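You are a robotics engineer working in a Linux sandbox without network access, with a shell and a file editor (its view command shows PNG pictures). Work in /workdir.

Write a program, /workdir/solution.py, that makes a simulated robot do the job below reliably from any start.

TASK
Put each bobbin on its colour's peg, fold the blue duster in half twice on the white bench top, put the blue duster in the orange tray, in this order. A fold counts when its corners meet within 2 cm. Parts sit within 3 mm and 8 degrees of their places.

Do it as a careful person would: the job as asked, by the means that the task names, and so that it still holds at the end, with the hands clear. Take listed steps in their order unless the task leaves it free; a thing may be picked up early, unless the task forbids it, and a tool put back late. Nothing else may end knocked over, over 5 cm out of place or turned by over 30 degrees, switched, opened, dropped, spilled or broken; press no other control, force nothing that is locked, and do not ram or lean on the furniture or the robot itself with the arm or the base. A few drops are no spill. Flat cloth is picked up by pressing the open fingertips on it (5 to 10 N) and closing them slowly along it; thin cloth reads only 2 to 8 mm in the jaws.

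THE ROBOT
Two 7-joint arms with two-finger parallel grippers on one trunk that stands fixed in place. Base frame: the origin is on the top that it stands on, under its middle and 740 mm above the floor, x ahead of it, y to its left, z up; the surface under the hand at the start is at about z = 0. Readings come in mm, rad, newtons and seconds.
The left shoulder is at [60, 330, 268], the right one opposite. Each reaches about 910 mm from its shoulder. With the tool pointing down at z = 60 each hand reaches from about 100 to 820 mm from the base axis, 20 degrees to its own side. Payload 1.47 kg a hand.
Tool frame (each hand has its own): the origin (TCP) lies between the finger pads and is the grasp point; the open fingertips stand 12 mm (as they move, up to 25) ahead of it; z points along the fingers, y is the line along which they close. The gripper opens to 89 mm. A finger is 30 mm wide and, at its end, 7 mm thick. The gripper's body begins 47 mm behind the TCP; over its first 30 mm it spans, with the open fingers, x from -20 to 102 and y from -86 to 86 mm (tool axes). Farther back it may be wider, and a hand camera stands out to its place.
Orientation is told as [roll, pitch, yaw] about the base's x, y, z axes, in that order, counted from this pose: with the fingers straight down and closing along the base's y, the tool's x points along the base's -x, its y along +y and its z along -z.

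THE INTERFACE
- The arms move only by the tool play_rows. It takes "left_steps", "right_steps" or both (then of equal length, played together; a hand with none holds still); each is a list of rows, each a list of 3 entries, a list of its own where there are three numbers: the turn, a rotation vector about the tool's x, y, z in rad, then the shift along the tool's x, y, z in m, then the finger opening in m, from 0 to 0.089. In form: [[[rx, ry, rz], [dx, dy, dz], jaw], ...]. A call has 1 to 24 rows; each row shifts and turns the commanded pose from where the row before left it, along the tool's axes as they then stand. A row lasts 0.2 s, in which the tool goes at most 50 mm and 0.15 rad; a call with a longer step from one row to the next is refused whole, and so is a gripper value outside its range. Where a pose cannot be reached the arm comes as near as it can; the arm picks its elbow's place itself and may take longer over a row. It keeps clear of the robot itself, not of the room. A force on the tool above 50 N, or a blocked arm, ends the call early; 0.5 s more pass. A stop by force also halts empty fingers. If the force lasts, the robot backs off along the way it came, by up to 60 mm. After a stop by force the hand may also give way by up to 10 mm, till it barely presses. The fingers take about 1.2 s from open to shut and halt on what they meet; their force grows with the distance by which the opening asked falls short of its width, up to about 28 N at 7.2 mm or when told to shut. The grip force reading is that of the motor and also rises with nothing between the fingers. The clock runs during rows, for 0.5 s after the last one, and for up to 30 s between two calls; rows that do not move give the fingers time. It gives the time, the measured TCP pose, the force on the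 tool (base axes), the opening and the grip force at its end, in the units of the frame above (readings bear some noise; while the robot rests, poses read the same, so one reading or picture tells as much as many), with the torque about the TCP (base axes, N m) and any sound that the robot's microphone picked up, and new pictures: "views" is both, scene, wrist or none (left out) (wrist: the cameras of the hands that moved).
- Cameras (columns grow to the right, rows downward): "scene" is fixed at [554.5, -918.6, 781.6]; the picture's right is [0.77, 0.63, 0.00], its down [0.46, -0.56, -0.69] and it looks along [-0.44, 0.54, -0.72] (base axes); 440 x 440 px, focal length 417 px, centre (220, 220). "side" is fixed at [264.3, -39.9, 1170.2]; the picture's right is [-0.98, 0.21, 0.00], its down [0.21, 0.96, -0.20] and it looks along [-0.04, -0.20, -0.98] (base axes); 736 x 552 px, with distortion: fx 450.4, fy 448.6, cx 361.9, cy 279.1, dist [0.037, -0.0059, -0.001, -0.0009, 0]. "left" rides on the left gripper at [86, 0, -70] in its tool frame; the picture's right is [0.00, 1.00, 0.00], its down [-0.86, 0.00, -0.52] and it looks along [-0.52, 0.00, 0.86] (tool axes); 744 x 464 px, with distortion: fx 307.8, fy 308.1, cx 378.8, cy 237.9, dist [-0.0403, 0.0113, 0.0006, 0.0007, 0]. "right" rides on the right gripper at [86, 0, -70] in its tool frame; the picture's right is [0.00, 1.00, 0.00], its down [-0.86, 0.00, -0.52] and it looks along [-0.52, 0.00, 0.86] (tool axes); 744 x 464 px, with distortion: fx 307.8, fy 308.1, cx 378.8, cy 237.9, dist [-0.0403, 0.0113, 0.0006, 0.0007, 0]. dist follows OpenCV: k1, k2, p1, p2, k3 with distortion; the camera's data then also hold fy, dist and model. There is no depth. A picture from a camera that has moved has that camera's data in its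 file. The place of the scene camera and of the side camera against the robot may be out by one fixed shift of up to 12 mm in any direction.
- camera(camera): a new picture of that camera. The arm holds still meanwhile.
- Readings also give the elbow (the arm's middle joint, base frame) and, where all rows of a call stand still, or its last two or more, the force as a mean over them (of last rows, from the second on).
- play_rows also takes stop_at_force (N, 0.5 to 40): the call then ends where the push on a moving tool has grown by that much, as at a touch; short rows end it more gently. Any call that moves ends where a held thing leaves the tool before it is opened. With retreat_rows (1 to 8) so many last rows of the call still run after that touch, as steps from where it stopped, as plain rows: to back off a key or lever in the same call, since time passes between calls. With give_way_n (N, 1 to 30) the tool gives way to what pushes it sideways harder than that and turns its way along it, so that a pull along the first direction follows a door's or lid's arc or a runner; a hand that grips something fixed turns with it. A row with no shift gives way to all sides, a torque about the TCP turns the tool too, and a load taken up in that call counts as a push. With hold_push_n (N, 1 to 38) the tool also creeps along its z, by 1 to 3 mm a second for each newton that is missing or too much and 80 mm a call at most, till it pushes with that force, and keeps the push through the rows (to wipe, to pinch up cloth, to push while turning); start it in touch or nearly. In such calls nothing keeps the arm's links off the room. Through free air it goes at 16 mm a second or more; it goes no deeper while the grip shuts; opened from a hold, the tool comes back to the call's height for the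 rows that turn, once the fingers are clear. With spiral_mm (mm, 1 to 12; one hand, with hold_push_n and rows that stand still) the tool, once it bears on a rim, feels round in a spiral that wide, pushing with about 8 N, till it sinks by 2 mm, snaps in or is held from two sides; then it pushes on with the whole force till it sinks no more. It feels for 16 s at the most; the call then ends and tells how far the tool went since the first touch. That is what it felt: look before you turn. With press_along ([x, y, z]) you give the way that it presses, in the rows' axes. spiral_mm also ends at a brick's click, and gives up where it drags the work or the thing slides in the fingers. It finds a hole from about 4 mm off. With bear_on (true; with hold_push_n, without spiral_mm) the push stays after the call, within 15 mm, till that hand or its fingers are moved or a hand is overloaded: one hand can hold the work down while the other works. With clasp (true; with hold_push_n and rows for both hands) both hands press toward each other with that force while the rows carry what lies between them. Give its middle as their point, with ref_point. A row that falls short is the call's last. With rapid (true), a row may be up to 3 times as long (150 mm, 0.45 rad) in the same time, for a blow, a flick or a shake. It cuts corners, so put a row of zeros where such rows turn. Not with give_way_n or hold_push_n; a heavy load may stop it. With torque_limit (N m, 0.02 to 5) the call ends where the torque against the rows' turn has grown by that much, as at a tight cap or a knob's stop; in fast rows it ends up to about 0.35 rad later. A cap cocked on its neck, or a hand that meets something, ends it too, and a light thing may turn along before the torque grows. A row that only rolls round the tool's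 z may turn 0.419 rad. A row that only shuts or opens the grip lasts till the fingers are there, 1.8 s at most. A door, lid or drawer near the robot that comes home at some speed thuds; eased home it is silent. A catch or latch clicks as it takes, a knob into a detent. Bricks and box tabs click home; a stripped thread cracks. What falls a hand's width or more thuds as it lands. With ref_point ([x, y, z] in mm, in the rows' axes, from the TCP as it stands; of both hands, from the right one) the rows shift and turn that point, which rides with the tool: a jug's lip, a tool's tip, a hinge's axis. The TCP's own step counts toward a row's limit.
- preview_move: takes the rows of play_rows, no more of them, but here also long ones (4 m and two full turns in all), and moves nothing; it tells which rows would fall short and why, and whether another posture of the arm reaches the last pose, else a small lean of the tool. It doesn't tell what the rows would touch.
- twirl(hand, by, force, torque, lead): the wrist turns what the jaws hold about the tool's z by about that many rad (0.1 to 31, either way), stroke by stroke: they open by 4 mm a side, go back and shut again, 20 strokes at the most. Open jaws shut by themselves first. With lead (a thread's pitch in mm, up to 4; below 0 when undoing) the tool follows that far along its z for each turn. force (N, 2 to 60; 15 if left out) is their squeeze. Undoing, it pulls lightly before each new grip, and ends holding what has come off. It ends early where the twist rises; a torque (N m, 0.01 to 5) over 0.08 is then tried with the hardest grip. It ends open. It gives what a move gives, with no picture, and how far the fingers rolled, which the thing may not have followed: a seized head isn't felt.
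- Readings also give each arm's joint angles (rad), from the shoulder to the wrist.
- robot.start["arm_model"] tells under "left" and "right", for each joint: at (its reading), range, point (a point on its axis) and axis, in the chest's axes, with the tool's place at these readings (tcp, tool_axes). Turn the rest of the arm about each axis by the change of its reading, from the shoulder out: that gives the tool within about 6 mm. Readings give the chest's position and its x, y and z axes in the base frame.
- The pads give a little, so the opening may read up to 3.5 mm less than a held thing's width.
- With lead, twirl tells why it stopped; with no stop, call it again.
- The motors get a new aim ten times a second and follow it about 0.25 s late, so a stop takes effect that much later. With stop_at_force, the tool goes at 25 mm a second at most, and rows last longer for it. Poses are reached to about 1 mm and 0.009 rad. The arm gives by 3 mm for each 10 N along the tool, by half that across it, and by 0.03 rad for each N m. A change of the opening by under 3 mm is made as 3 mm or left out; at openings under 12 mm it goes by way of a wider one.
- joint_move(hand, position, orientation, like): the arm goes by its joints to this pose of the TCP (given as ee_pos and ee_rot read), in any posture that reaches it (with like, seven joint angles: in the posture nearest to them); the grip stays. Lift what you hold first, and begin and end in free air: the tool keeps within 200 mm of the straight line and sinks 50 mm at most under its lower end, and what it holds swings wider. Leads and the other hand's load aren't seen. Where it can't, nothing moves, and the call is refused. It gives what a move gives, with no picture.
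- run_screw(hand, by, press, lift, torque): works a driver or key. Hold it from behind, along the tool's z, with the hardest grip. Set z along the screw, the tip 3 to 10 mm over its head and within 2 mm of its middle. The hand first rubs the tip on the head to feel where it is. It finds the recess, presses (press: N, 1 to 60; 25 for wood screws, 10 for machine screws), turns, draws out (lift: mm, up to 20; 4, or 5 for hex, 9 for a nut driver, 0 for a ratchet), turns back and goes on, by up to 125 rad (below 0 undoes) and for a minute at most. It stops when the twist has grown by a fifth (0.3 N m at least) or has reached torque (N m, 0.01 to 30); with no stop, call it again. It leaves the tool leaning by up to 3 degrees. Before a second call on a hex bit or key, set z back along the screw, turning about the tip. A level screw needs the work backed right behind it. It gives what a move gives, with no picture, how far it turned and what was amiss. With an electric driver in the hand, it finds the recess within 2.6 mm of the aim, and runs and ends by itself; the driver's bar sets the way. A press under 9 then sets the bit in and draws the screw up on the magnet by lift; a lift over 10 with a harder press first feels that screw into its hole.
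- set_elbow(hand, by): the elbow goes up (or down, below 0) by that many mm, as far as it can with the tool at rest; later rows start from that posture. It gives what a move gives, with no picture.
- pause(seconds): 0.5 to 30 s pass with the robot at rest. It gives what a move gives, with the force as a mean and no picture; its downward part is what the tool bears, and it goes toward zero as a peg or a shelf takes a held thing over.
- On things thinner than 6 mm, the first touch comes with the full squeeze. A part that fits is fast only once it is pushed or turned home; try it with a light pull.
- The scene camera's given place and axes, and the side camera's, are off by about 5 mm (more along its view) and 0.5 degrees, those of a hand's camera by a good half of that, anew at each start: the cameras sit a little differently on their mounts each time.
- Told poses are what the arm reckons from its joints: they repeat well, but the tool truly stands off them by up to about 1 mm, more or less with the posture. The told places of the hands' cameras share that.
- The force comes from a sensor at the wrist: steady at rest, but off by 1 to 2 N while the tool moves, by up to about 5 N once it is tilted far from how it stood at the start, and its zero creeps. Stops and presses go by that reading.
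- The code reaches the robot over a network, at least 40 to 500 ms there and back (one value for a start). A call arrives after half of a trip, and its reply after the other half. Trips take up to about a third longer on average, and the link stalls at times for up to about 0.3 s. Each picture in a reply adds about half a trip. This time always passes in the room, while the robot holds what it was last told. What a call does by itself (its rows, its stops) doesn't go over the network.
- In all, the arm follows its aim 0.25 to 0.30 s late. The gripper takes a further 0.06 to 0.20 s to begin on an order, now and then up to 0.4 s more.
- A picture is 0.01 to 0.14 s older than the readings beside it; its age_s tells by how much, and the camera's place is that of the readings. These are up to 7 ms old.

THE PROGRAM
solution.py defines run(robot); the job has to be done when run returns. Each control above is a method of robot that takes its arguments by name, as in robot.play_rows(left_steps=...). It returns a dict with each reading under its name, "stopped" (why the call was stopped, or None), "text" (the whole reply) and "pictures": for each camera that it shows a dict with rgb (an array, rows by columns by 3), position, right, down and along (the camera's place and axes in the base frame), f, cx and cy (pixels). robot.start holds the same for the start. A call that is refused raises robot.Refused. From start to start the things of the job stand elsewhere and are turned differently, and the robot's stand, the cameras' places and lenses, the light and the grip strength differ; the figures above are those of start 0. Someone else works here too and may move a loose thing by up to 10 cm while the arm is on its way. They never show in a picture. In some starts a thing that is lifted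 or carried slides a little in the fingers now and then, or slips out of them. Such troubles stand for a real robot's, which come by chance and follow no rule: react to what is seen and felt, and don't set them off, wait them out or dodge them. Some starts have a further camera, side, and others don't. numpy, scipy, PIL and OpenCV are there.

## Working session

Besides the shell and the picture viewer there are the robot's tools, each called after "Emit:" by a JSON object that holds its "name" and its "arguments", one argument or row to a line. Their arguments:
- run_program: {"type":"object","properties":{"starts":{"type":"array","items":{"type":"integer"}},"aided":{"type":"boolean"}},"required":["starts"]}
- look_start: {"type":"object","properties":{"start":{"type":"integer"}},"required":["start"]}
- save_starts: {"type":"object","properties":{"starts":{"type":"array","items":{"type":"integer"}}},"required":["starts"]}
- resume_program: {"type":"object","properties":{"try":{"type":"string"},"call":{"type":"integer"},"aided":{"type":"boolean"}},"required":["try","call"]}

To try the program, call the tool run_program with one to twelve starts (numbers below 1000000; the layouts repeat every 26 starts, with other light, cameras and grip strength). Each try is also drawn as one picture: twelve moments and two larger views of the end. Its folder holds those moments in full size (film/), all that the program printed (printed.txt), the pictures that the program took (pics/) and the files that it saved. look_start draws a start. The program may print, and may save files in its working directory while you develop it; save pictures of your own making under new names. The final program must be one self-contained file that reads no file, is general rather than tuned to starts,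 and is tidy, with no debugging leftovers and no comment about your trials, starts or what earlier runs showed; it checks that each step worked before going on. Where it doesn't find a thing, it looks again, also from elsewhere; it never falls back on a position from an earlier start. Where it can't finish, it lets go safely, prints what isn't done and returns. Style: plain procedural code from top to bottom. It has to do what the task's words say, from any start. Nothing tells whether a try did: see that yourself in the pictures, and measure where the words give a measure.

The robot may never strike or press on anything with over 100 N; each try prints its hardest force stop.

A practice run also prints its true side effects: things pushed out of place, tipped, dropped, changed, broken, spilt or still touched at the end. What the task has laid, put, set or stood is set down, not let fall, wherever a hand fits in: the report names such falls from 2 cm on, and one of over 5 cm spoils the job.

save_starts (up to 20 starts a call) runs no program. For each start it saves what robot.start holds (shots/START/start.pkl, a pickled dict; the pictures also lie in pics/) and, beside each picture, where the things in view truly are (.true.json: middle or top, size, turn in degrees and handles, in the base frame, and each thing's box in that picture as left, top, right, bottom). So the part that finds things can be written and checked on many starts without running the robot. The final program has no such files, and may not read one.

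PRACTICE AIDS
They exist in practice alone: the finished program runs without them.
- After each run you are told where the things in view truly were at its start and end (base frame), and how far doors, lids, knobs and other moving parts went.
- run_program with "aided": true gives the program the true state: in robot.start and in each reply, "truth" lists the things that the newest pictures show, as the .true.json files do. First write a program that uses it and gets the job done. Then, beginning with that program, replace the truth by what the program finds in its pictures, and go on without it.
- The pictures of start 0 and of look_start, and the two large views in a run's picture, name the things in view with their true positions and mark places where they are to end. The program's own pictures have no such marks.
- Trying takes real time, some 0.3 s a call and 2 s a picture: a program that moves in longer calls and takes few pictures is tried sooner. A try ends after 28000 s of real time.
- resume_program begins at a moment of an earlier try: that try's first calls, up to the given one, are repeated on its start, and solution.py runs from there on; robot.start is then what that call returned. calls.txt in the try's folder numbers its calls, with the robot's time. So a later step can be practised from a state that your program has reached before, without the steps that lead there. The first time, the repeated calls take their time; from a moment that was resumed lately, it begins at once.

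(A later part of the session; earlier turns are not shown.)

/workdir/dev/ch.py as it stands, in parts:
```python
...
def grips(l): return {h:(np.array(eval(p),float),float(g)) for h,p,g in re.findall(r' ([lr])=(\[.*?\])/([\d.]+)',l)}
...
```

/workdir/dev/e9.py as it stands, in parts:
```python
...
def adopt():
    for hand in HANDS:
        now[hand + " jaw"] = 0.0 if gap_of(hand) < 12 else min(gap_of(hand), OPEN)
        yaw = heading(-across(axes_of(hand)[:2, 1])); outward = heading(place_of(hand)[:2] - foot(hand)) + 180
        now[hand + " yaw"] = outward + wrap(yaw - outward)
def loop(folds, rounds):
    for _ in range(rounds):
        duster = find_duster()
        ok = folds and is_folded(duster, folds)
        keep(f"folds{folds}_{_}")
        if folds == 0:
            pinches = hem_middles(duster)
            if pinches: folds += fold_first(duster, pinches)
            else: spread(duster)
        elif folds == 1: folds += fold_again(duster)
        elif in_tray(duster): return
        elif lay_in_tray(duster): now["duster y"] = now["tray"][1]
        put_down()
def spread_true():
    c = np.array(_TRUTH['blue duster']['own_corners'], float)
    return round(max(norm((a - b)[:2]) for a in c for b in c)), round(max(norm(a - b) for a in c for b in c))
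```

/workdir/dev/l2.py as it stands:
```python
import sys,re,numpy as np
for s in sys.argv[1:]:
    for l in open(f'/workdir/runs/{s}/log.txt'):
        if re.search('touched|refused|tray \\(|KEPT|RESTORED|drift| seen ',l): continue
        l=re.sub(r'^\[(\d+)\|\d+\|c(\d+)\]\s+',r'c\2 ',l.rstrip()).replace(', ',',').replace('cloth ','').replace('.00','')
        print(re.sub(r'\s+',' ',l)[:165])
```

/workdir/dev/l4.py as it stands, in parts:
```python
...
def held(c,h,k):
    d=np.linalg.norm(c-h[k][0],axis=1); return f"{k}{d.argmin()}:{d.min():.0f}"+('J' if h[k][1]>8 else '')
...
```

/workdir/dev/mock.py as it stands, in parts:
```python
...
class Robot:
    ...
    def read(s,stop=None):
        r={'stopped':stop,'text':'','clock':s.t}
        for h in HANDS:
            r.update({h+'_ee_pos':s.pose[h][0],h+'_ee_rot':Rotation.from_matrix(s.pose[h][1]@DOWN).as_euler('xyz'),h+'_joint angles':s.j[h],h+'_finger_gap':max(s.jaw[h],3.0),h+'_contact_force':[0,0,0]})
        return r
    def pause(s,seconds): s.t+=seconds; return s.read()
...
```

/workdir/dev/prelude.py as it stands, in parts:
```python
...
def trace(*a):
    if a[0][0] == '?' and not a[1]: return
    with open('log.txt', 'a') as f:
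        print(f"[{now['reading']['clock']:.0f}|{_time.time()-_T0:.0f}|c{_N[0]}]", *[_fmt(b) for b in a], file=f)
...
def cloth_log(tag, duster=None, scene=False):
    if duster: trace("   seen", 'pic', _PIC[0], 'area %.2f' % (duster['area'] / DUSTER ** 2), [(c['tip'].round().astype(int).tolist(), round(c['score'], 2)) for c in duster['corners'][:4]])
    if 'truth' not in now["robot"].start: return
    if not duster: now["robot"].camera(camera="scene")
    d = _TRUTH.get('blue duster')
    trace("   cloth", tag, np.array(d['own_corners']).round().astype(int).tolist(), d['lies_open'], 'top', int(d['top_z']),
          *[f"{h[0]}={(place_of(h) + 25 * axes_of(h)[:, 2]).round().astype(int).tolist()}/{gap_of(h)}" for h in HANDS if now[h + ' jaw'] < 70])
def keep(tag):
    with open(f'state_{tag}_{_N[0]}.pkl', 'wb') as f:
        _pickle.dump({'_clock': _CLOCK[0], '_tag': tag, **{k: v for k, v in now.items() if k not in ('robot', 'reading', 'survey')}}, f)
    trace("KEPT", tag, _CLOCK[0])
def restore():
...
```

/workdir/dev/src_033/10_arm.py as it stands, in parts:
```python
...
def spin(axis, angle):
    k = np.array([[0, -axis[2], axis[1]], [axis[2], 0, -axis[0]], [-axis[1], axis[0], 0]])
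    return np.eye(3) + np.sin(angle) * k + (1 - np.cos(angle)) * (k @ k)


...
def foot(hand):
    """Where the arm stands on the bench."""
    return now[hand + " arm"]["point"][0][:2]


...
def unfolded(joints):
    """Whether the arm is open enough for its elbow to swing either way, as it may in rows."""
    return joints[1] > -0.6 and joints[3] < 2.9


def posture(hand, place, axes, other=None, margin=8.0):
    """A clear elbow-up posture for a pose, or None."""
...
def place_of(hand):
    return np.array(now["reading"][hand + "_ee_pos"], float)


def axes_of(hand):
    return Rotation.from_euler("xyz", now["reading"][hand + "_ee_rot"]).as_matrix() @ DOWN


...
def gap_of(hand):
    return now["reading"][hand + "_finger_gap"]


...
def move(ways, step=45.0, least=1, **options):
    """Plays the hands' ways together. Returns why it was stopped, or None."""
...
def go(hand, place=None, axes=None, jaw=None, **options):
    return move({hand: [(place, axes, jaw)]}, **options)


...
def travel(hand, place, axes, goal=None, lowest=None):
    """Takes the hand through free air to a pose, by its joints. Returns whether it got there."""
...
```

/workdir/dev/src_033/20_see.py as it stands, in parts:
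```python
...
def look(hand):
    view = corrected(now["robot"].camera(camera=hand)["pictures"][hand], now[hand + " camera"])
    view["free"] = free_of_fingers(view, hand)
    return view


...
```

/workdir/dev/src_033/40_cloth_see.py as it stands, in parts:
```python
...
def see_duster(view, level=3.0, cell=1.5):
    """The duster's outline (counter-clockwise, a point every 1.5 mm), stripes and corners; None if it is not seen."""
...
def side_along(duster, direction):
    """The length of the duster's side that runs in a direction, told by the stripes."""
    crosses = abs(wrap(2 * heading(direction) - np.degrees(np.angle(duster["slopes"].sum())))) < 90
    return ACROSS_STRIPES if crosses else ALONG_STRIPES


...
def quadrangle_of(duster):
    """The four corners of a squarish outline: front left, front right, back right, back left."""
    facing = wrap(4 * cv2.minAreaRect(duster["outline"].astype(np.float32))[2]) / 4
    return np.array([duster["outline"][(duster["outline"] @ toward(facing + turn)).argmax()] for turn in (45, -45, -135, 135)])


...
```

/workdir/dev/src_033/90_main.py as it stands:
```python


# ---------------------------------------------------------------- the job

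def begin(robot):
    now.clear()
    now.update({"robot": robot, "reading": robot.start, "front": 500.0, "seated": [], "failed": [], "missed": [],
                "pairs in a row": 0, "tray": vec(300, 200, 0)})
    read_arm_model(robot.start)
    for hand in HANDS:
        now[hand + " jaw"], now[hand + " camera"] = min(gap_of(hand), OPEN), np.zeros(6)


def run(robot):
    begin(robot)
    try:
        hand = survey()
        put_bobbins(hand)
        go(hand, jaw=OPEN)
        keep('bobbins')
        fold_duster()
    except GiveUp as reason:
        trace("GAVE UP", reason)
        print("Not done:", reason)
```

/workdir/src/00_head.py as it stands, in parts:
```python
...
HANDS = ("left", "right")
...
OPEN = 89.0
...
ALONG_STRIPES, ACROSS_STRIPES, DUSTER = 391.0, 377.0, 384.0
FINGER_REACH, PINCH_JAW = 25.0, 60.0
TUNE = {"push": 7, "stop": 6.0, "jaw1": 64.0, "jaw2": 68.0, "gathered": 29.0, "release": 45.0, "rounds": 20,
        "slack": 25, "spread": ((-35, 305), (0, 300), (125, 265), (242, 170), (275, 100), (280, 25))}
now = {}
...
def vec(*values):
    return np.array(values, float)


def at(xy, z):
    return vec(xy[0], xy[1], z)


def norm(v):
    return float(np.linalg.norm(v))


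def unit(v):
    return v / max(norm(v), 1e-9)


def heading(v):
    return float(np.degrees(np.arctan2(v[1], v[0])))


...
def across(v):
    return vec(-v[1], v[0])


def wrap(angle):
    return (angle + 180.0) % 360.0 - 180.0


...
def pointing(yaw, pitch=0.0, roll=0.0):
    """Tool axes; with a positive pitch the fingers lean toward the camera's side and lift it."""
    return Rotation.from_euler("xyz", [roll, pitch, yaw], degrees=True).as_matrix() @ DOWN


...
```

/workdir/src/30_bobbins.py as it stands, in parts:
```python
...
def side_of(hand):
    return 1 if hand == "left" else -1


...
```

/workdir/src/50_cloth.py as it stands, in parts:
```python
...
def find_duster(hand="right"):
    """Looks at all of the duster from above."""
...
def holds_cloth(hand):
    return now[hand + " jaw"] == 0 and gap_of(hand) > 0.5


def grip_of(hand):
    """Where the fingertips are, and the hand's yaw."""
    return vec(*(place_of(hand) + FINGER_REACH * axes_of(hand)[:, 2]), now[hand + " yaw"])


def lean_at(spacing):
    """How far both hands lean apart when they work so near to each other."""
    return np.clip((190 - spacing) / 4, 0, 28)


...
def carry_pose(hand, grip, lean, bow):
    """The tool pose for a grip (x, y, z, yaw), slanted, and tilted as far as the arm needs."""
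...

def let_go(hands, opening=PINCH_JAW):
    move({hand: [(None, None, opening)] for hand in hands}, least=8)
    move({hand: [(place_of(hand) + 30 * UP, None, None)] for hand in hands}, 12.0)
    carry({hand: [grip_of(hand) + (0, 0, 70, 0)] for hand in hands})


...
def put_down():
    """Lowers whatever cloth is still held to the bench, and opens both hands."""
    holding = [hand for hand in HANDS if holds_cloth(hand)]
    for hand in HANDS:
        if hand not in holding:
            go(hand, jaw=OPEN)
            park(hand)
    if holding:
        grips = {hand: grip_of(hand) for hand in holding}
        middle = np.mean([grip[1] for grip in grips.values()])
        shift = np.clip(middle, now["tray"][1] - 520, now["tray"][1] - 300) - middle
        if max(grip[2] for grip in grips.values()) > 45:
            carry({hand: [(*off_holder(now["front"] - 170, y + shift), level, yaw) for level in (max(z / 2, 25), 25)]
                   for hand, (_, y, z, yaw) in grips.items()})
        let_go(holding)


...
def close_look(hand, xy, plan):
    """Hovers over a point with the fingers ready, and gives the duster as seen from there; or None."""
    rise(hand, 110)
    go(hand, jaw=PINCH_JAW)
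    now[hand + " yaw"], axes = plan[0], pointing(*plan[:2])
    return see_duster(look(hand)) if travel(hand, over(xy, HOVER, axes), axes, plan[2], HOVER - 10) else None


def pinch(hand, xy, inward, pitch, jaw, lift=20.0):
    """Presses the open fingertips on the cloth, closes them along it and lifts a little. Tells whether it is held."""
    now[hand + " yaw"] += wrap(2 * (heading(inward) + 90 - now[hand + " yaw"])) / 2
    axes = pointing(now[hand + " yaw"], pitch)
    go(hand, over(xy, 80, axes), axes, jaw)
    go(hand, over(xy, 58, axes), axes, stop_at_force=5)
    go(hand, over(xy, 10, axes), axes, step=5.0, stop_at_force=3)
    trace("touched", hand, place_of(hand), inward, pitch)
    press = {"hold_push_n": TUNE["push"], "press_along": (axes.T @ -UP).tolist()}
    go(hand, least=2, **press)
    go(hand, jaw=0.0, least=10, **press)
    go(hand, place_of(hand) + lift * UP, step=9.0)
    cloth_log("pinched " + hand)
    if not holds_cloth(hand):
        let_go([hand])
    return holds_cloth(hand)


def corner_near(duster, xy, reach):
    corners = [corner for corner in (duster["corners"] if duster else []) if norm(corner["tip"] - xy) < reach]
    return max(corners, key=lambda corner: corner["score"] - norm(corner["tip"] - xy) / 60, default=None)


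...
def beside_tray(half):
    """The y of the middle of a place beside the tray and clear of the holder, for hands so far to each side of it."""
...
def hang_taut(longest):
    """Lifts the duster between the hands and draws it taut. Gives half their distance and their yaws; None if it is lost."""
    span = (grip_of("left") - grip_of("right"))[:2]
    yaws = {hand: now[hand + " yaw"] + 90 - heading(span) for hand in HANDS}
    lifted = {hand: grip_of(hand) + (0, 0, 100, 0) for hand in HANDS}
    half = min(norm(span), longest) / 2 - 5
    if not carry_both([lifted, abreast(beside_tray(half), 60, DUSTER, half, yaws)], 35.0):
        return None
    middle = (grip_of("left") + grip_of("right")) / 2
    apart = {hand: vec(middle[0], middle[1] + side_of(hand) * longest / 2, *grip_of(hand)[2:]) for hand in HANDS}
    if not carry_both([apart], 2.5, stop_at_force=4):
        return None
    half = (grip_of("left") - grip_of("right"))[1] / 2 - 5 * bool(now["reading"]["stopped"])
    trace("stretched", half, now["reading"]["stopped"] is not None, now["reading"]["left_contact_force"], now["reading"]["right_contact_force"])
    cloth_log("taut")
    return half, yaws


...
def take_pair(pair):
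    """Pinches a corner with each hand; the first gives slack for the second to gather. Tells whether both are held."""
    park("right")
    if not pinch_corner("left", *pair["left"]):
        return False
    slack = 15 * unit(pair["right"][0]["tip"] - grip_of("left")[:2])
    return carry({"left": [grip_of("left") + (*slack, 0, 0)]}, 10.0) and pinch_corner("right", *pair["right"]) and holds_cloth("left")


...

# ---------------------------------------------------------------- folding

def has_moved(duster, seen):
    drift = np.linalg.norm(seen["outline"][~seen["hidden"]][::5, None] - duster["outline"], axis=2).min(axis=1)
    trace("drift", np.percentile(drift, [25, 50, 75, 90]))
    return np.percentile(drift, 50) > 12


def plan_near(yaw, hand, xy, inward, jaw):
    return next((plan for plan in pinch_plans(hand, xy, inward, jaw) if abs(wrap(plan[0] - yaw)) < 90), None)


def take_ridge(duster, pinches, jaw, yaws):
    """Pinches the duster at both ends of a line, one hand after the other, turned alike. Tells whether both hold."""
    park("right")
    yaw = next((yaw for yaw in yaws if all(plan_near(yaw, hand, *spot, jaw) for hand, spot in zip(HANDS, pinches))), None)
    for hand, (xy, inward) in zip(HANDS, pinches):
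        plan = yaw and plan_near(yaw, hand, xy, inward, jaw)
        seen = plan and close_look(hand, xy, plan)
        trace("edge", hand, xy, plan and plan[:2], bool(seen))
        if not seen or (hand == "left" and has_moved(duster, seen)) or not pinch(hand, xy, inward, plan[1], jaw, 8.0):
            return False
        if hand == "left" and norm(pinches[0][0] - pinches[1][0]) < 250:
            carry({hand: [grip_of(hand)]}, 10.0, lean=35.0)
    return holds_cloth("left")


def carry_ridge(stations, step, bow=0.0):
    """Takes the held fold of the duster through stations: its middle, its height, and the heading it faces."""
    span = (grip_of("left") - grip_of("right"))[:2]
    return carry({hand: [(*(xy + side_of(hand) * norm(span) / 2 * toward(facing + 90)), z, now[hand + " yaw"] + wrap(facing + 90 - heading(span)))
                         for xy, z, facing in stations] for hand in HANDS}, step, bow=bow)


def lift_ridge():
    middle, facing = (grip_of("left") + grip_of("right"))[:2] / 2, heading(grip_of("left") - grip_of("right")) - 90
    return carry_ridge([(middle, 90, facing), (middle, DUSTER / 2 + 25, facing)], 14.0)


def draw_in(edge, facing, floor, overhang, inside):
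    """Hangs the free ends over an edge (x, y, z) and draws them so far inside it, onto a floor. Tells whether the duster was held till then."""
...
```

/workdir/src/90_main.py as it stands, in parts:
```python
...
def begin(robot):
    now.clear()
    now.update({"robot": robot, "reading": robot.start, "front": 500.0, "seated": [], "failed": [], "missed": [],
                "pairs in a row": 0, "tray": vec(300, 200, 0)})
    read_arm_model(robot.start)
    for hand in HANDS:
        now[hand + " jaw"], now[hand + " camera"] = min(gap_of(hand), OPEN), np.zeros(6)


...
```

```bash
cd /workdir && cp -r src dev/src_035 && python3 - <<'E'
s=open('src/50_cloth.py').read()
a=s.index('def lean_at'); b=s.index('def let_go(')
s=s[:a]+'''def carry_pose(hand, grip):
    """The tool pose for a grip (x, y, z, yaw, pitch, roll), tilted as far as the arm needs."""
    radial = grip[:2] - foot(hand)
    wanted = pointing(heading(radial) + 180 + np.clip(grip[3] - heading(radial) - 180, -165, 165), *grip[4:])
    tilts = (0, -10, 10, -20, 20, -30, 30, -40, 40, 50, 60, 70)
    for margin, tilt in (*itertools.product((-5,) if abs(grip[5]) > 30 else (28, 10, -100), tilts), (0, 0)):
        axes = spin(at(-across(unit(radial)), 0), np.radians(tilt)) @ wanted
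        place = grip[:3] - FINGER_REACH * axes[:, 2]
        joints = posture(hand, place, axes, margin=margin)
        if joints is not None and (margin < 28 or unfolded(joints)):
            break
    return place, axes, None


def carry(paths, step=30.0, **options):
    """Takes one hand or both through their grips; upright where these give a yaw only. Tells whether the cloth is still held."""
    paths = {hand: np.array([grip_of(hand)] + [(*grip, 0, 0)[:6] for grip in path]) for hand, path in paths.items()}
    lengths = np.max([np.linalg.norm(np.diff(path[:, :3], axis=0), axis=1) for path in paths.values()], axis=0)
    stopped = move({hand: [carry_pose(hand, grip) for a, b, length in zip(path, path[1:], lengths)
                           for grip in np.linspace(a, b, int(length / 90) + 2)[1:]] for hand, path in paths.items()}, step, **options)
    for hand, path in paths.items():
        now[hand + " turn"] = path[-1, 3:]
    return all(holds_cloth(hand) for hand in paths) and (not stopped or "stop_at_force" in options)


def shifted(hand, x=0.0, y=0.0, z=0.0):
    return grip_of(hand) + (x, y, z, 0, 0, 0)


'''+s[b:]
s=s.replace('''    """Where the fingertips are, and the hand's yaw."""
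    return vec(*(place_of(hand) + FINGER_REACH * axes_of(hand)[:, 2]), now[hand + " yaw"])''','''    """Where the fingertips are, and the hand's yaw, pitch and roll."""
    return vec(*(place_of(hand) + FINGER_REACH * axes_of(hand)[:, 2]), *now[hand + " turn"])''')
s=s.replace('carry({hand: [grip_of(hand) + (0, 0, 70, 0)] for hand in hands})','carry({hand: [shifted(hand, z=70)[:4]] for hand in hands})')
s=s.replace('for hand, (_, y, z, yaw) in grips.items()})','for hand, (_, y, z, yaw, *_) in grips.items()})')
s=s.replace('now[hand + " yaw"], axes = plan[0], pointing(*plan[:2])','now[hand + " turn"], axes = vec(plan[0], 0, 0), pointing(*plan[:2])')
s=s.replace('''    now[hand + " yaw"] += wrap(2 * (heading(inward) + 90 - now[hand + " yaw"])) / 2
    axes = pointing(now[hand + " yaw"], pitch)''','''    now[hand + " turn"][0] += wrap(2 * (heading(inward) + 90 - grip_of(hand)[3])) / 2
    axes = pointing(grip_of(hand)[3], pitch)''')
s=s.replace('yaws = {hand: now[hand + " yaw"] + 90 - heading(span) for hand in HANDS}','yaws = {hand: grip_of(hand)[3] + 90 - heading(span) for hand in HANDS}')
s=s.replace('lifted = {hand: grip_of(hand) + (0, 0, 100, 0) for hand in HANDS}','lifted = {hand: shifted(hand, z=100) for hand in HANDS}')
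s=s.replace('carry({"left": [grip_of("left") + (*slack, 0, 0)]}, 10.0)','carry({"left": [shifted("left", *slack)]}, 10.0)')
a=s.index('# ---------------------------------------------------------------- folding')
open('src/50_cloth.py','w').write(s[:a].rstrip()+'\n')
open('src/60_fold.py','w').write('''

# ---------------------------------------------------------------- folding

def within(tip, back, aside):
    """A point so far behind a front corner, and so far from it toward the duster's middle."""
    return tip + (-back, aside * np.sign(now["duster y"] - tip[1]))


def ends_seen(tips, reach):
    """The corner that each hand's camera sees near its tip; None if one is missing or blunt."""
    corners = {hand: corner_near(see_duster(look(hand)), tip, reach) for hand, tip in tips.items()}
    trace("ends", now["edge"], {hand: corner and (corner["tip"], corner["score"], corner["why"]) for hand, corner in corners.items()})
    cloth_log("ends")
    return {hand: corner["tip"] for hand, corner in corners.items()} if all(corners.values()) else None


def bring_to_edge(tips, lean=0.0):
    """Presses on front corners and draws them on till they jut out over the edge. Gives where they are then, or None."""
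    axes = {hand: pointing(90, side_of(hand) * lean) for hand in tips}

    def pressing(tip, hand, z):
        return at(within(tip, 42, 20), z) - FINGER_REACH * axes[hand][:, 2], axes[hand], 12.0

    for hand, tip in tips.items():
        go(hand, jaw=12.0)
        if not travel(hand, *pressing(tip, hand, 90)[:2]):
            return None
    for _ in range(3):
        tips = ends_seen(tips, 40)
        if not tips or all(abs(tip[0] - now["edge"] - JUT) < 5 for tip in tips.values()):
            break
        move({hand: [pressing(tip, hand, 22)] for hand, tip in tips.items()}, 20.0)
        move({hand: [pressing(tip, hand, -3)] for hand, tip in tips.items()}, 5.0, stop_at_force=2)
        move({hand: [(None, None, None)] for hand in tips}, least=3, hold_push_n=3)
        tips = {hand: vec(now["edge"] + JUT, tip[1]) for hand, tip in tips.items()}
        move({hand: [pressing(tip, hand, grip_of(hand)[2])] for hand, tip in tips.items()}, 6.0, hold_push_n=3)
        move({hand: [pressing(tip, hand, z) for z in (20, 90)] for hand, tip in tips.items()}, 20.0)
    return tips


def on_lower_finger(point, axes, jaw):
    """The tool's pose and opening that put the end of the lower finger's pad at a point."""
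    reach = FINGER_REACH - 13 * (jaw / OPEN) ** 2.6
    return point - reach * axes[:, 2] + jaw / 2 * np.sign(axes[2, 1]) * axes[:, 1], axes, jaw


def scoop(tips, yaws):
    """Takes corners that jut out by their faces: a finger comes up under each, close by the edge. Tells whether all are held."""
    ways = {}
    for hand, tip in tips.items():
        axes, (x, y) = pointing(yaws[hand], 0, BOW), within(tip, BITE, 17)
        face = max(now["edge"] + 4 + 15 * abs(axes[0, 0]), x)
        ways[hand] = [on_lower_finger(vec(*point), axes, jaw) for *point, jaw in (
            (face + 45, y, 40, 76), (face + 45, y, -32, 76), (face, y, -32, 76), (face, y, 7, 76), (x, y, 7, 76), (x, y, 7, 0))]
        now[hand + " turn"] = vec(yaws[hand], 0, BOW)
        go(hand, jaw=76.0)
        if posture(hand, *ways[hand][1][:2]) is None or not travel(hand, *ways[hand][0][:2], lowest=60):
            return False
    if move({hand: way[1:5] for hand, way in ways.items()}, stop_at_force=6):
        return False
    cloth_log("under")
    move({hand: [on_lower_finger(at(within(tip, BITE, 17), 7), ways[hand][0][1], jaw) for jaw in (50, 25, 0)]
          for hand, tip in tips.items()}, least=4)
    go(next(iter(tips)), least=2)
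    cloth_log("scooped")
    return all(holds_cloth(hand) for hand in tips)


def slip_out(hands):
    """Lifts the upper fingers, and draws the lower ones out from under what they hold."""
    for out, up, least in ((0, 0, 5), (36, 0, 5)):
        ways = {}
        for hand in hands:
            axes, jaw = axes_of(hand), now[hand + " jaw"]
            end = place_of(hand) - on_lower_finger(np.zeros(3), axes, jaw)[0]
            ways[hand] = [on_lower_finger(end + at(-out * unit(axes[:2, 2]), up), axes, 30.0)]
        move(ways, least=least)
    carry({hand: [shifted(hand, z=100)[:4]] for hand in hands})


def carry_hem(stations, half, turns, step, **options):
    """Takes the held hem through stations: how far behind the edge it is, its y, its height and how far the hands bow."""
    return carry({hand: [(now["edge"] - back, y + side_of(hand) * half, z, yaw, pitch, roll + bow) for back, y, z, bow in stations]
                  for hand, (yaw, pitch, roll) in turns.items()}, step, **options)


def fold_over(length, half, y, turns):
    """Draws the hanging duster in over the edge, and lays the held corners on the free ones."""
    hang = length - BITE
    if not carry_hem([(-70, y, hang + 40, 0)], half, turns, 25.0):
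        return False
    for _ in range(TUNE["waits"]):
        now["robot"].pause(seconds=2.0)
        cloth_log("hangs")
    if not carry_hem([(-70, y, hang - 130, 0), (120, y, 230, 0), (235, y, 225, 0), (215, y, 165, 0)], half, turns, 20.0):
        return False
    cloth_log("drawn")
    if not carry_hem([(165, y, 160, 0), (105, y, 115, 0)], half, turns, 14.0):
        return False
    now["duster y"] = y
    tips = ends_seen({hand: vec(now["edge"] - 10, y + side_of(hand) * (half + 17)) for hand in HANDS}, 70)
    if not tips:
        return False
    carry({hand: [(*within(tips[hand], BITE + back, 17), z, yaw, pitch, roll + bow) for back, z, bow in ((35, 60, 30), (8, 22, BOW), (0, 10, BOW))]
           for hand, (yaw, pitch, roll) in turns.items()}, 10.0)
    cloth_log("placed")
    slip_out(HANDS)
    cloth_log("left")
    return True


def front_corners(duster):
    """The tips of the two front corners, for the left and the right hand, if they are sharp and a whole side apart; else None."""
    corners = [corner for corner in duster["corners"] if corner["score"] > 0.3 and corner["tip"][0] > duster["middle"][0]]
    for left, right in itertools.permutations(corners, 2):
        span = left["tip"] - right["tip"]
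        if DUSTER - 70 < span[1] and norm(span) < DUSTER + 25:
            return {"left": left["tip"], "right": right["tip"]}
    return None


def fold_first(duster, tips):
    width = side_along(duster, tips["left"] - tips["right"])
    tips = bring_to_edge(tips)
    if not tips or not scoop(tips, dict.fromkeys(HANDS, 90.0)):
        return False
    if not carry({hand: [shifted(hand, -20, 0, 120)[:4]] for hand in HANDS}, 20.0):
        return False
    return fold_over(2 * DUSTER - width, width / 2 - 19, beside_tray(0), dict.fromkeys(HANDS, (90, 0, 0)))
''')
s=open('src/00_head.py').read()
s=s.replace('FINGER_REACH, PINCH_JAW = 25.0, 60.0','FINGER_REACH, PINCH_JAW = 25.0, 60.0\nJUT, BITE, BOW = 24.0, 19.0, 45.0').replace('TUNE = {"push": 7,','TUNE = {"waits": 1, "push": 7,')
open('src/00_head.py','w').write(s)
s=open('src/90_main.py').read()
s=s.replace('now[hand + " jaw"], now[hand + " camera"] = min(gap_of(hand), OPEN), np.zeros(6)','now[hand + " jaw"], now[hand + " turn"], now[hand + " camera"] = min(gap_of(hand), OPEN), np.zeros(3), np.zeros(6)')
open('src/90_main.py','w').write(s)
s=open('dev/e9.py').read()
s=s.replace('now[hand + " yaw"] = outward + wrap(yaw - outward)','now[hand + " turn"] = vec(outward + wrap(yaw - outward), 0, 0)')
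s=s[:s.index('def loop')]+s[s.index('def spread_true'):]
open('dev/e9.py','w').write(s)
E
grep -n '" yaw"' src/*.py
cat > dev/y1.py <<'E'
@guard
def run(robot):
    begin(robot); restore(); adopt(); TUNE["waits"] = 3
    duster = find_duster(); tips = front_corners(duster); trace("tips", tips)
    trace("fold", fold_first(duster, tips))
    duster = find_duster(); keep("half")
    q = quadrangle_of(duster); trace("quad", q.round().tolist())
    bring_to_edge({"left": q[0], "right": q[1]})
E
python3 build.py dev/e9.py dev/y1.py runs/017_start6/state_folds0_0.pkl
```

```text
runs/017_start6/state_folds0_0.pkl call [('240', '396.6', 'joint_move'), ('241', '396.7', 'camera')]
1785 lines
```

Emit:
{"name": "resume_program", "arguments": {
  "try": "017_start6",
  "call": 241,
  "aided": true
}}

```text
start 6: the program ran to its end; ended at 503 s after 78 calls; force stops 0; side effects: none; picture: runs/036_start6/film.png
truly, at the start (base frame, mm): bobbin holder middle [65.0, -575.0, 24.0], turned -81.0 degrees; red wire bobbin middle [318.0, -352.0, 23.0], turned 164.0 degrees; white wire bobbin middle [199.0, -453.0, 23.0], turned 115.0 degrees; green wire bobbin middle [412.0, -632.0, 23.0], turned 101.0 degrees; blue wire bobbin middle [197.0, -535.0, 23.0], turned -91.0 degrees; black wire bobbin middle [240.0, -322.0, 23.0], turned -150.0 degrees; yellow wire bobbin middle [413.0, -450.0, 23.0], turned 79.0 degrees; blue duster middle [370.0, -168.0, 22.0], its own corners [[358.0, -209.0, 1.0], [272.0, -123.0, 1.0], [432.0, -167.0, 1.0], [373.0, -247.0, 14.0]], 21% lying open; white bench top top [160.0, -210.0, 0.0], turned 90.0 degrees; cloth tray top [310.0, 175.0, 4.0], turned 90.0 degrees; orange tray middle [310.0, 175.0, 14.0], turned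 90.0 degrees
truly, at the end (base frame, mm): bobbin holder middle [65.0, -575.0, 24.0], turned -80.0 degrees; red wire bobbin middle [20.0, -514.0, 33.0], turned 66.0 degrees; white wire bobbin middle [32.0, -581.0, 33.0], turned 56.0 degrees; green wire bobbin middle [43.0, -647.0, 33.0], turned 54.0 degrees; blue wire bobbin middle [87.0, -502.0, 33.0], turned -115.0 degrees; black wire bobbin middle [99.0, -570.0, 33.0], turned 113.0 degrees; yellow wire bobbin middle [110.0, -637.0, 33.0], turned 20.0 degrees; blue duster middle [408.0, -257.0, -8.0], its own corners [[506.0, -63.0, -81.0], [515.0, -452.0, -81.0], [358.0, -447.0, 3.0], [350.0, -67.0, 3.0]], 61% lying open; white bench top top [160.0, -210.0, 0.0], turned 90.0 degrees; cloth tray top [310.0, 175.0, 4.0], turned 90.0 degrees; orange tray middle [310.0, 175.0, 14.0], turned 90.0 degrees
```

```bash
cd /workdir && ls src dev && wc -l src/*.py && python3 dev/l2.py 036_start6 | tail -60
```

```text
dev:
bob_aided.py
ch.py
e1.py
e10.py
e2.py
e3.py
e4.py
e5.py
e6.py
e7.py
e8.py
e9.py
ears.py
kin0.py
l2.py
l3.py
l4.py
l5.py
lg.py
lib0.py
mock.py
mv.py
off.py
prelude.py
pv.py
src_013
src_033
src_035
st.py
t1.py
t10.py
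t11.py
t12.py
t13.py
t14.py
t15.py
t16.py
t17.py
t18.py
t19.py
t2.py
t20.py
t21.py
t22.py
t23.py
t24.py
t3.py
t30.py
t31.py
t32.py
t4.py
t5.py
t6.py
t7.py
t8.py
t9.py
vis0.py
x1.py
x10.py
x11.py
x12.py
x13.py
x2.py
x3.py
x4.py
x5.py
x6.py
x7.py
x8.py
x9.py
y1.py

src:
00_head.py
10_arm.py
20_see.py
30_bobbins.py
40_cloth_see.py
50_cloth.py
60_fold.py
90_main.py
   86 src/00_head.py
  233 src/10_arm.py
  307 src/20_see.py
  409 src/30_bobbins.py
  148 src/40_cloth_see.py
  348 src/50_cloth.py
  130 src/60_fold.py
   34 src/90_main.py
 1695 total
c15 survey ((468,-65,1),(461,-456,1),(226,-446,3),(224,-66,3)) 0.78 top 19 l=[379,446,375]/59.6
c15 tips {left: [465.5 -68. ],right: [ 461.8 -455.8]}
c22 ends 510.02 {left: ([470. -65.],1,(90,0.52,1.52)),right: ([ 460.2 -456.5],0.98,(92.16,1.92,2.10))}
c23 ends ((468,-65,1),(461,-456,1),(226,-446,3),(224,-66,3)) 0.78 top 19 l=[424,-88,90]/12.3 r=[420,-436,90]/12.1
c30 ends 510.02 {left: ([525.9 -67.4],0.48,(106.02,8.01,3.21)),right: ([ 528.5 -456.9],0.94,(85.25,2.38,1.70))}
c31 ends ((528,-64,-9),(530,-454,-10),(297,-450,3),(286,-70,3)) 0.78 top 19 l=[492,-84,89]/12.3 r=[492,-437,89]/12.1
c38 ends 510.02 {left: ([527.1 -67.4],0.56,(100.50,5.25,3.88)),right: ([ 527.4 -458.9],0.73,(79.02,5.49,1.53))}
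c39 ends ((530,-65,-16),(531,-454,-17),(301,-449,3),(292,-70,3)) 0.76 top 19 l=[492,-87,89]/12.3 r=[492,-437,89]/12.1
c45 fold False
c49 survey ((519,-63,-31),(522,-453,-30),(307,-449,3),(297,-70,3)) 0.72 top 19
c49 quad ((511,-67),(518,-449),(233,-462),(227,-60))
c56 ends 510.11 {left: ([515.8 -63.5],0.90,(85.68,2.16,3.11)),right: ([ 517. -454.1],0.83,(81.46,4.27,2.36))}
c57 ends ((519,-63,-31),(522,-453,-30),(307,-449,3),(297,-70,3)) 0.72 top 19 l=[469,-86,90]/12.3 r=[476,-429,90]/11.7
c64 ends 510.11 {left: ([512.9 -61.6],0.94,(92.22,3.68,2.57)),right: ([ 515.3 -454.8],0.95,(86.61,2.67,1.71))}
c65 ends ((511,-63,-48),(519,-454,-46),(322,-448,3),(314,-68,3)) 0.69 top 19 l=[491,-83,89]/12.3 r=[492,-434,89]/11.7
c72 ends 510.11 {left: ([517. -62.9],0.82,(98.68,4.34,2.44)),right: ([ 514.6 -455.3],0.79,(80.41,4.80,2.11))}
c73 ends ((508,-64,-64),(519,-452,-65),(340,-447,3),(334,-67,3)) 0.65 top 19 l=[492,-82,90]/12.3 r=[492,-434,89]/11.7
```

```bash
cd /workdir && cat src/00_head.py src/10_arm.py
```

```text
"""Bobbins onto their pegs, then the duster is spread, folded twice and laid in the tray.

Lengths are in mm and angles in degrees, in the base frame, unless a name says otherwise.
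"""
import itertools

import cv2
import numpy as np
from scipy import ndimage
from scipy.optimize import least_squares, linear_sum_assignment
from scipy.spatial.transform import Rotation

HANDS = ("left", "right")
DOWN = np.diag([-1.0, 1.0, -1.0])
UP = np.array([0.0, 0.0, 1.0])
OPEN = 89.0

COLOURS = ("red", "yellow", "green", "blue", "white", "black")
HUES = {"red": (0, 17), "copper": (-37, 14), "yellow": (-80, 17), "green": (-141, 22), "blue": (122, 24)}
BOBBIN_RADIUS, BOBBIN_HEIGHT, BORE_RADIUS, WINDING_RADIUS = 20.5, 46.0, 5.0, 18.0
PLATE_TOP, PEG_TOP, DISC_RADIUS = 10.0, 48.0, 28.0
PEG_GRID = np.array([(u, v) for v in (-34.0, 34.0) for u in (-68.0, 0.0, 68.0)])
PLATE_HALF = np.array([104.0, 70.0])
GRIP_HEIGHT, SKIM, HOVER = 43.0, 10.0, 118.0
BENCH_DEPTH = 680.0
MAP_CORNER, MAP_CELL = np.array([-250.0, -950.0]), 5.0
TRAY_HALF, TRAY_FLOOR, TRAY_RIM = 136.0, 4.0, 28.0
ALONG_STRIPES, ACROSS_STRIPES, DUSTER = 391.0, 377.0, 384.0
FINGER_REACH, PINCH_JAW = 25.0, 60.0
JUT, BITE, BOW = 24.0, 19.0, 45.0
TUNE = {"waits": 1, "push": 7, "stop": 6.0, "jaw1": 64.0, "jaw2": 68.0, "gathered": 29.0, "release": 45.0, "rounds": 20,
        "slack": 25, "spread": ((-35, 305), (0, 300), (125, 265), (242, 170), (275, 100), (280, 25))}

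now = {}


class GiveUp(Exception):
    """A step cannot be finished."""


# ---------------------------------------------------------------- geometry

def vec(*values):
    return np.array(values, float)


def at(xy, z):
    return vec(xy[0], xy[1], z)


def norm(v):
    return float(np.linalg.norm(v))


def unit(v):
    return v / max(norm(v), 1e-9)


def heading(v):
    return float(np.degrees(np.arctan2(v[1], v[0])))


def toward(angle):
    return vec(np.cos(np.radians(angle)), np.sin(np.radians(angle)))


def across(v):
    return vec(-v[1], v[0])


def wrap(angle):
    return (angle + 180.0) % 360.0 - 180.0


def plane_turn(angle):
    return np.array([toward(angle), toward(angle + 90.0)]).T


def pointing(yaw, pitch=0.0, roll=0.0):
    """Tool axes; with a positive pitch the fingers lean toward the camera's side and lift it."""
    return Rotation.from_euler("xyz", [roll, pitch, yaw], degrees=True).as_matrix() @ DOWN


def turn_between(a, b):
    return Rotation.from_matrix(a.T @ b).as_rotvec()


# ---------------------------------------------------------------- arm model

def spin(axis, angle):
    k = np.array([[0, -axis[2], axis[1]], [axis[2], 0, -axis[0]], [-axis[1], axis[0], 0]])
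    return np.eye(3) + np.sin(angle) * k + (1 - np.cos(angle)) * (k @ k)


def read_arm_model(start):
    for hand in HANDS:
        told = start["arm_model"][hand]
        axes = np.array(told["axis"], float)
        now[hand + " arm"] = {
            "at": np.array(told["at"]), "range": np.array(told["range"]), "point": np.array(told["point"]),
            "axis": axes / np.linalg.norm(axes, axis=1, keepdims=True), "tcp": np.array(told["tcp"]),
            "tool": np.array(told["tool_axes"]).T, "chest": np.array(start["chest position"], float)}


def foot(hand):
    """Where the arm stands on the bench."""
    return now[hand + " arm"]["point"][0][:2]


def forward(hand, joints):
    """Tool place, tool axes, and each joint's point and axis."""
    arm = now[hand + " arm"]
    turn, shift, points, axes = np.eye(3), arm["chest"], [], []
    for axis, point, change in zip(arm["axis"], arm["point"], joints - arm["at"]):
        points.append(turn @ point + shift)
        axes.append(turn @ axis)
        step = spin(axis, change)
        shift = shift + turn @ (point - step @ point)
        turn = turn @ step
    return turn @ arm["tcp"] + shift, turn @ arm["tool"], np.array(points), np.array(axes)


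def inverse(hand, place, axes, seed):
    """Joint angles for a pose, with the elbow swung as in the seed; None if out of reach."""
    joints, free = np.array(seed, float), [0, 1, 3, 4, 5, 6]
    limits = now[hand + " arm"]["range"]
    for _ in range(25):
        tcp, tool, points, joint_axes = forward(hand, joints)
        sine = np.cross(tool.T, axes.T).sum(axis=0) / 2
        twist = sine if np.trace(tool.T @ axes) > 2 else tool @ turn_between(tool, axes)
        error = np.concatenate([(place - tcp) / 300, twist])
        if norm(error) < 1e-3:
            joints = (joints + np.pi) % (2 * np.pi) - np.pi
            inside = np.all(joints > limits[:, 0] + 0.02) and np.all(joints < limits[:, 1] - 0.02)
            return joints if inside else None
        jacobian = np.vstack([np.cross(joint_axes, tcp - points).T / 300, joint_axes.T])[:, free]
        step = jacobian.T @ np.linalg.solve(jacobian @ jacobian.T + 1e-3 * np.eye(6), error)
        joints[free] += step * min(1.0, 0.5 / np.abs(step).max())
    return None


HAND_BALLS = np.array([(0, 0, -115, 45), (0, 35, -70, 32), (0, -35, -70, 32), (86, 0, -82, 27), (50, 0, -115, 22),
                       (0, 42, -35, 20), (0, -42, -35, 20), (0, 22, 5, 17), (0, -22, 5, 17)], float)


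def arm_balls(hand, joints):
    """Balls (x, y, z, radius) round the arm; the last ones, from the wrist on, make up the hand."""
    tcp, tool, points, axes = forward(hand, joints)
    shoulder, upper, elbow, wrist, flange = points[[0, 2, 3, 4, 6]]
    links = [((shoulder + upper) / 2, 65), (upper, 58), (elbow + 55 * axes[3], 65), (elbow - 55 * axes[3], 65),
             (0.7 * elbow + 0.3 * wrist, 62), (0.35 * elbow + 0.65 * wrist, 62),
             (wrist, 62), (flange - 90 * tool[:, 2], 50), (flange - 20 * tool[:, 2], 46)]
    links = np.array([(*centre, radius) for centre, radius in links])
    return np.vstack([links, np.column_stack([HAND_BALLS[:, :3] @ tool.T + tcp, HAND_BALLS[:, 3]])])


TRUNK_BALLS = np.array([(0, 0, 30, 52), (35, 0, 105, 36), (-20, 0, 105, 36), (-75, 0, 115, 38), (-140, 0, 960, 110)]
                       + [(-(z - 100) / 6, 0, z, 22) for z in range(130, 900, 30)], float)


def gap_between(a, b):
    return float((np.linalg.norm(a[:, None, :3] - b[None, :, :3], axis=2) - a[:, None, 3] - b[None, :, 3]).min())


def clearance(hand, joints, other=None):
    """Least distance from the arm to the wall, the trunk, its own column and the other arm."""
    balls = arm_balls(hand, joints)
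    column = np.array([(*foot(hand), z, 50) for z in (20, 60, 100, 140, 180)] + [(*foot(hand), 260, 46)])
    off_bench = np.maximum(balls[:12, 2], balls[:12, 0] - now["front"]) - balls[:12, 3]
    gaps = [(balls[:, 0] - balls[:, 3]).min() - (now["front"] - BENCH_DEPTH) - 5,
            gap_between(balls, TRUNK_BALLS), gap_between(balls[6:], column), off_bench.min()]
    if other is not None:
        gaps.append(gap_between(balls, other))
    return min(gaps)


def other_hand(hand):
    return HANDS[hand == "left"]


def other_balls(hand):
    return arm_balls(other_hand(hand), joints_of(other_hand(hand)))


def unfolded(joints):
    """Whether the arm is open enough for its elbow to swing either way, as it may in rows."""
    return joints[1] > -0.6 and joints[3] < 2.9


def posture(hand, place, axes, other=None, margin=8.0):
    """A clear elbow-up posture for a pose, or None."""
    sense = now[hand + " arm"]["axis"][0][2]
    azimuth = heading((place - 200 * axes[:, 2])[:2] - foot(hand))
    roll = wrap(sense * (azimuth + 180 - heading(-across(axes[:2, 1]))))
    joints = inverse(hand, place, axes, vec(sense * np.radians(azimuth), -0.2, 0.0, 2.2, 0.0, 1.1, np.radians(roll)))
    return joints if joints is not None and clearance(hand, joints, other) > margin else None


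# ---------------------------------------------------------------- moving

def place_of(hand):
    return np.array(now["reading"][hand + "_ee_pos"], float)


def axes_of(hand):
    return Rotation.from_euler("xyz", now["reading"][hand + "_ee_rot"]).as_matrix() @ DOWN


def joints_of(hand):
    return np.array(now["reading"][hand + "_joint angles"], float)


def gap_of(hand):
    return now["reading"][hand + "_finger_gap"]


def rows_along(hand, way, counts):
    """Rows through the way's (place, axes, opening) marks; None keeps a value."""
    place, axes, jaw, rows = place_of(hand), axes_of(hand), now[hand + " jaw"], []
    for (next_place, next_axes, next_jaw), count in zip(way, counts):
        shift = np.zeros(3) if next_place is None else (next_place - place) / count
        turn = np.zeros(3) if next_axes is None else turn_between(axes, next_axes) / count
        for opening in np.linspace(jaw, jaw if next_jaw is None else next_jaw, count + 1)[1:]:
            rows.append([turn.tolist(), (axes.T @ shift / 1000).tolist(), float(opening) / 1000])
            place, axes, jaw = place + shift, axes @ Rotation.from_rotvec(turn).as_matrix(), opening
    return rows


def row_counts(ways, step, least):
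    counts = np.full(len(next(iter(ways.values()))), least)
    for hand, way in ways.items():
        place, axes = place_of(hand), axes_of(hand)
        for i, (next_place, next_axes, _) in enumerate(way):
            next_place, next_axes = place if next_place is None else next_place, axes if next_axes is None else next_axes
            counts[i] = np.ceil(max(counts[i], norm(next_place - place) / step, norm(turn_between(axes, next_axes)) / 0.14))
            place, axes = next_place, next_axes
    return counts


def move(ways, step=45.0, least=1, **options):
    """Plays the hands' ways together. Returns why it was stopped, or None."""
    counts = row_counts(ways, step, least)
    rows = {hand: rows_along(hand, way, counts) for hand, way in ways.items()}
    for first in range(0, counts.sum(), 24):
        steps = {hand + "_steps": rows[hand][first:first + 24] for hand in rows}
        now["reading"] = now["robot"].play_rows(**steps, **options)
        for hand in rows:
            now[hand + " jaw"] = steps[hand + "_steps"][-1][2] * 1000
        if now["reading"]["stopped"]:
            break
    return now["reading"]["stopped"]


def go(hand, place=None, axes=None, jaw=None, **options):
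    return move({hand: [(place, axes, jaw)]}, **options)


def reachable(hand, way):
    """Whether the way can be played from where the hand is, with the arm clear."""
    joints = inverse(hand, *way[-1][:2], joints_of(hand))
    if joints is None or clearance(hand, joints) < 3:
        return False
    rows = rows_along(hand, way, [max(1, 20 // len(way))] * len(way))
    return "short" not in now["robot"].preview_move(**{hand + "_steps": rows})["text"]


def sweep_is_clear(hand, first, last, lowest):
    other = other_balls(hand)
    least = min(5.0, clearance(hand, first, other) - 2)
    for joints in np.linspace(first, last, int(np.abs(last - first).max() / 0.12) + 3)[1:-1]:
        if clearance(hand, joints, other) < least or forward(hand, joints)[0][2] < lowest:
            return False
    return True


def travel(hand, place, axes, goal=None, lowest=None):
    """Takes the hand through free air to a pose, by its joints. Returns whether it got there."""
    other = other_balls(hand)
    goal = posture(hand, place, axes, other) if goal is None else goal
    if goal is None:
        return False
    first = joints_of(hand)
    lowest = min(place[2], place_of(hand)[2]) - 8 if lowest is None else lowest
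    ends = []
    for joints in (first, goal):
        tcp, tool = forward(hand, joints)[:2]
        radial = tcp[:2] - foot(hand)
        detours = [at(foot(hand) + unit(radial) * reach, max(tcp[2], lowest) + lift) + vec(ahead, 0, 0)
                   for reach, lift, ahead in ((norm(radial), 70, 0), (360, 90, 0), (norm(radial), 70, 130), (330, 200, 100))]
        ends.append([q for q in (posture(hand, p, tool, other) for p in detours) if q is not None])
    routes = [[]] + [[q] for q in ends[0] + ends[1]] + [list(pair) for pair in itertools.product(*ends)]
    for route in routes:
        stations = [first] + route + [goal]
        if all(sweep_is_clear(hand, a, b, lowest) for a, b in zip(stations, stations[1:])):
            if all(sweep(hand, a, b) for a, b in zip(stations, stations[1:])):
                return go(hand, place, axes) is None if norm(place_of(hand) - place) > 4 else True
            if norm(joints_of(hand) - first) > 0.05:
                return False
    return False


def sweep(hand, first, last):
    """Turns the joints evenly from one posture to another; rows take over where that is refused."""
    span = np.abs(last - first)[:6].max()
    tcp, tool = forward(hand, last)[:2]
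    if span < 1.1:
        try:
            now["reading"] = now["robot"].joint_move(
                hand=hand, position=tcp.tolist(), like=last.tolist(),
                orientation=Rotation.from_matrix(tool @ DOWN).as_euler("xyz").tolist())
            trace("?sweep", now["reading"]["stopped"], tcp, np.round(joints_of(hand), 2).tolist())
            return not now["reading"]["stopped"]
        except now["robot"].Refused:
            trace("refused", hand, tcp, np.round(last, 2).tolist(), span)
            if span < 0.3:
                way = [(*forward(hand, joints)[:2], None) for joints in np.linspace(first, last, 4)[1:]]
                return reachable(hand, way) and not move({hand: way})
    middle = (first + last) / 2
    return sweep(hand, first, middle) and sweep(hand, middle, last)
```

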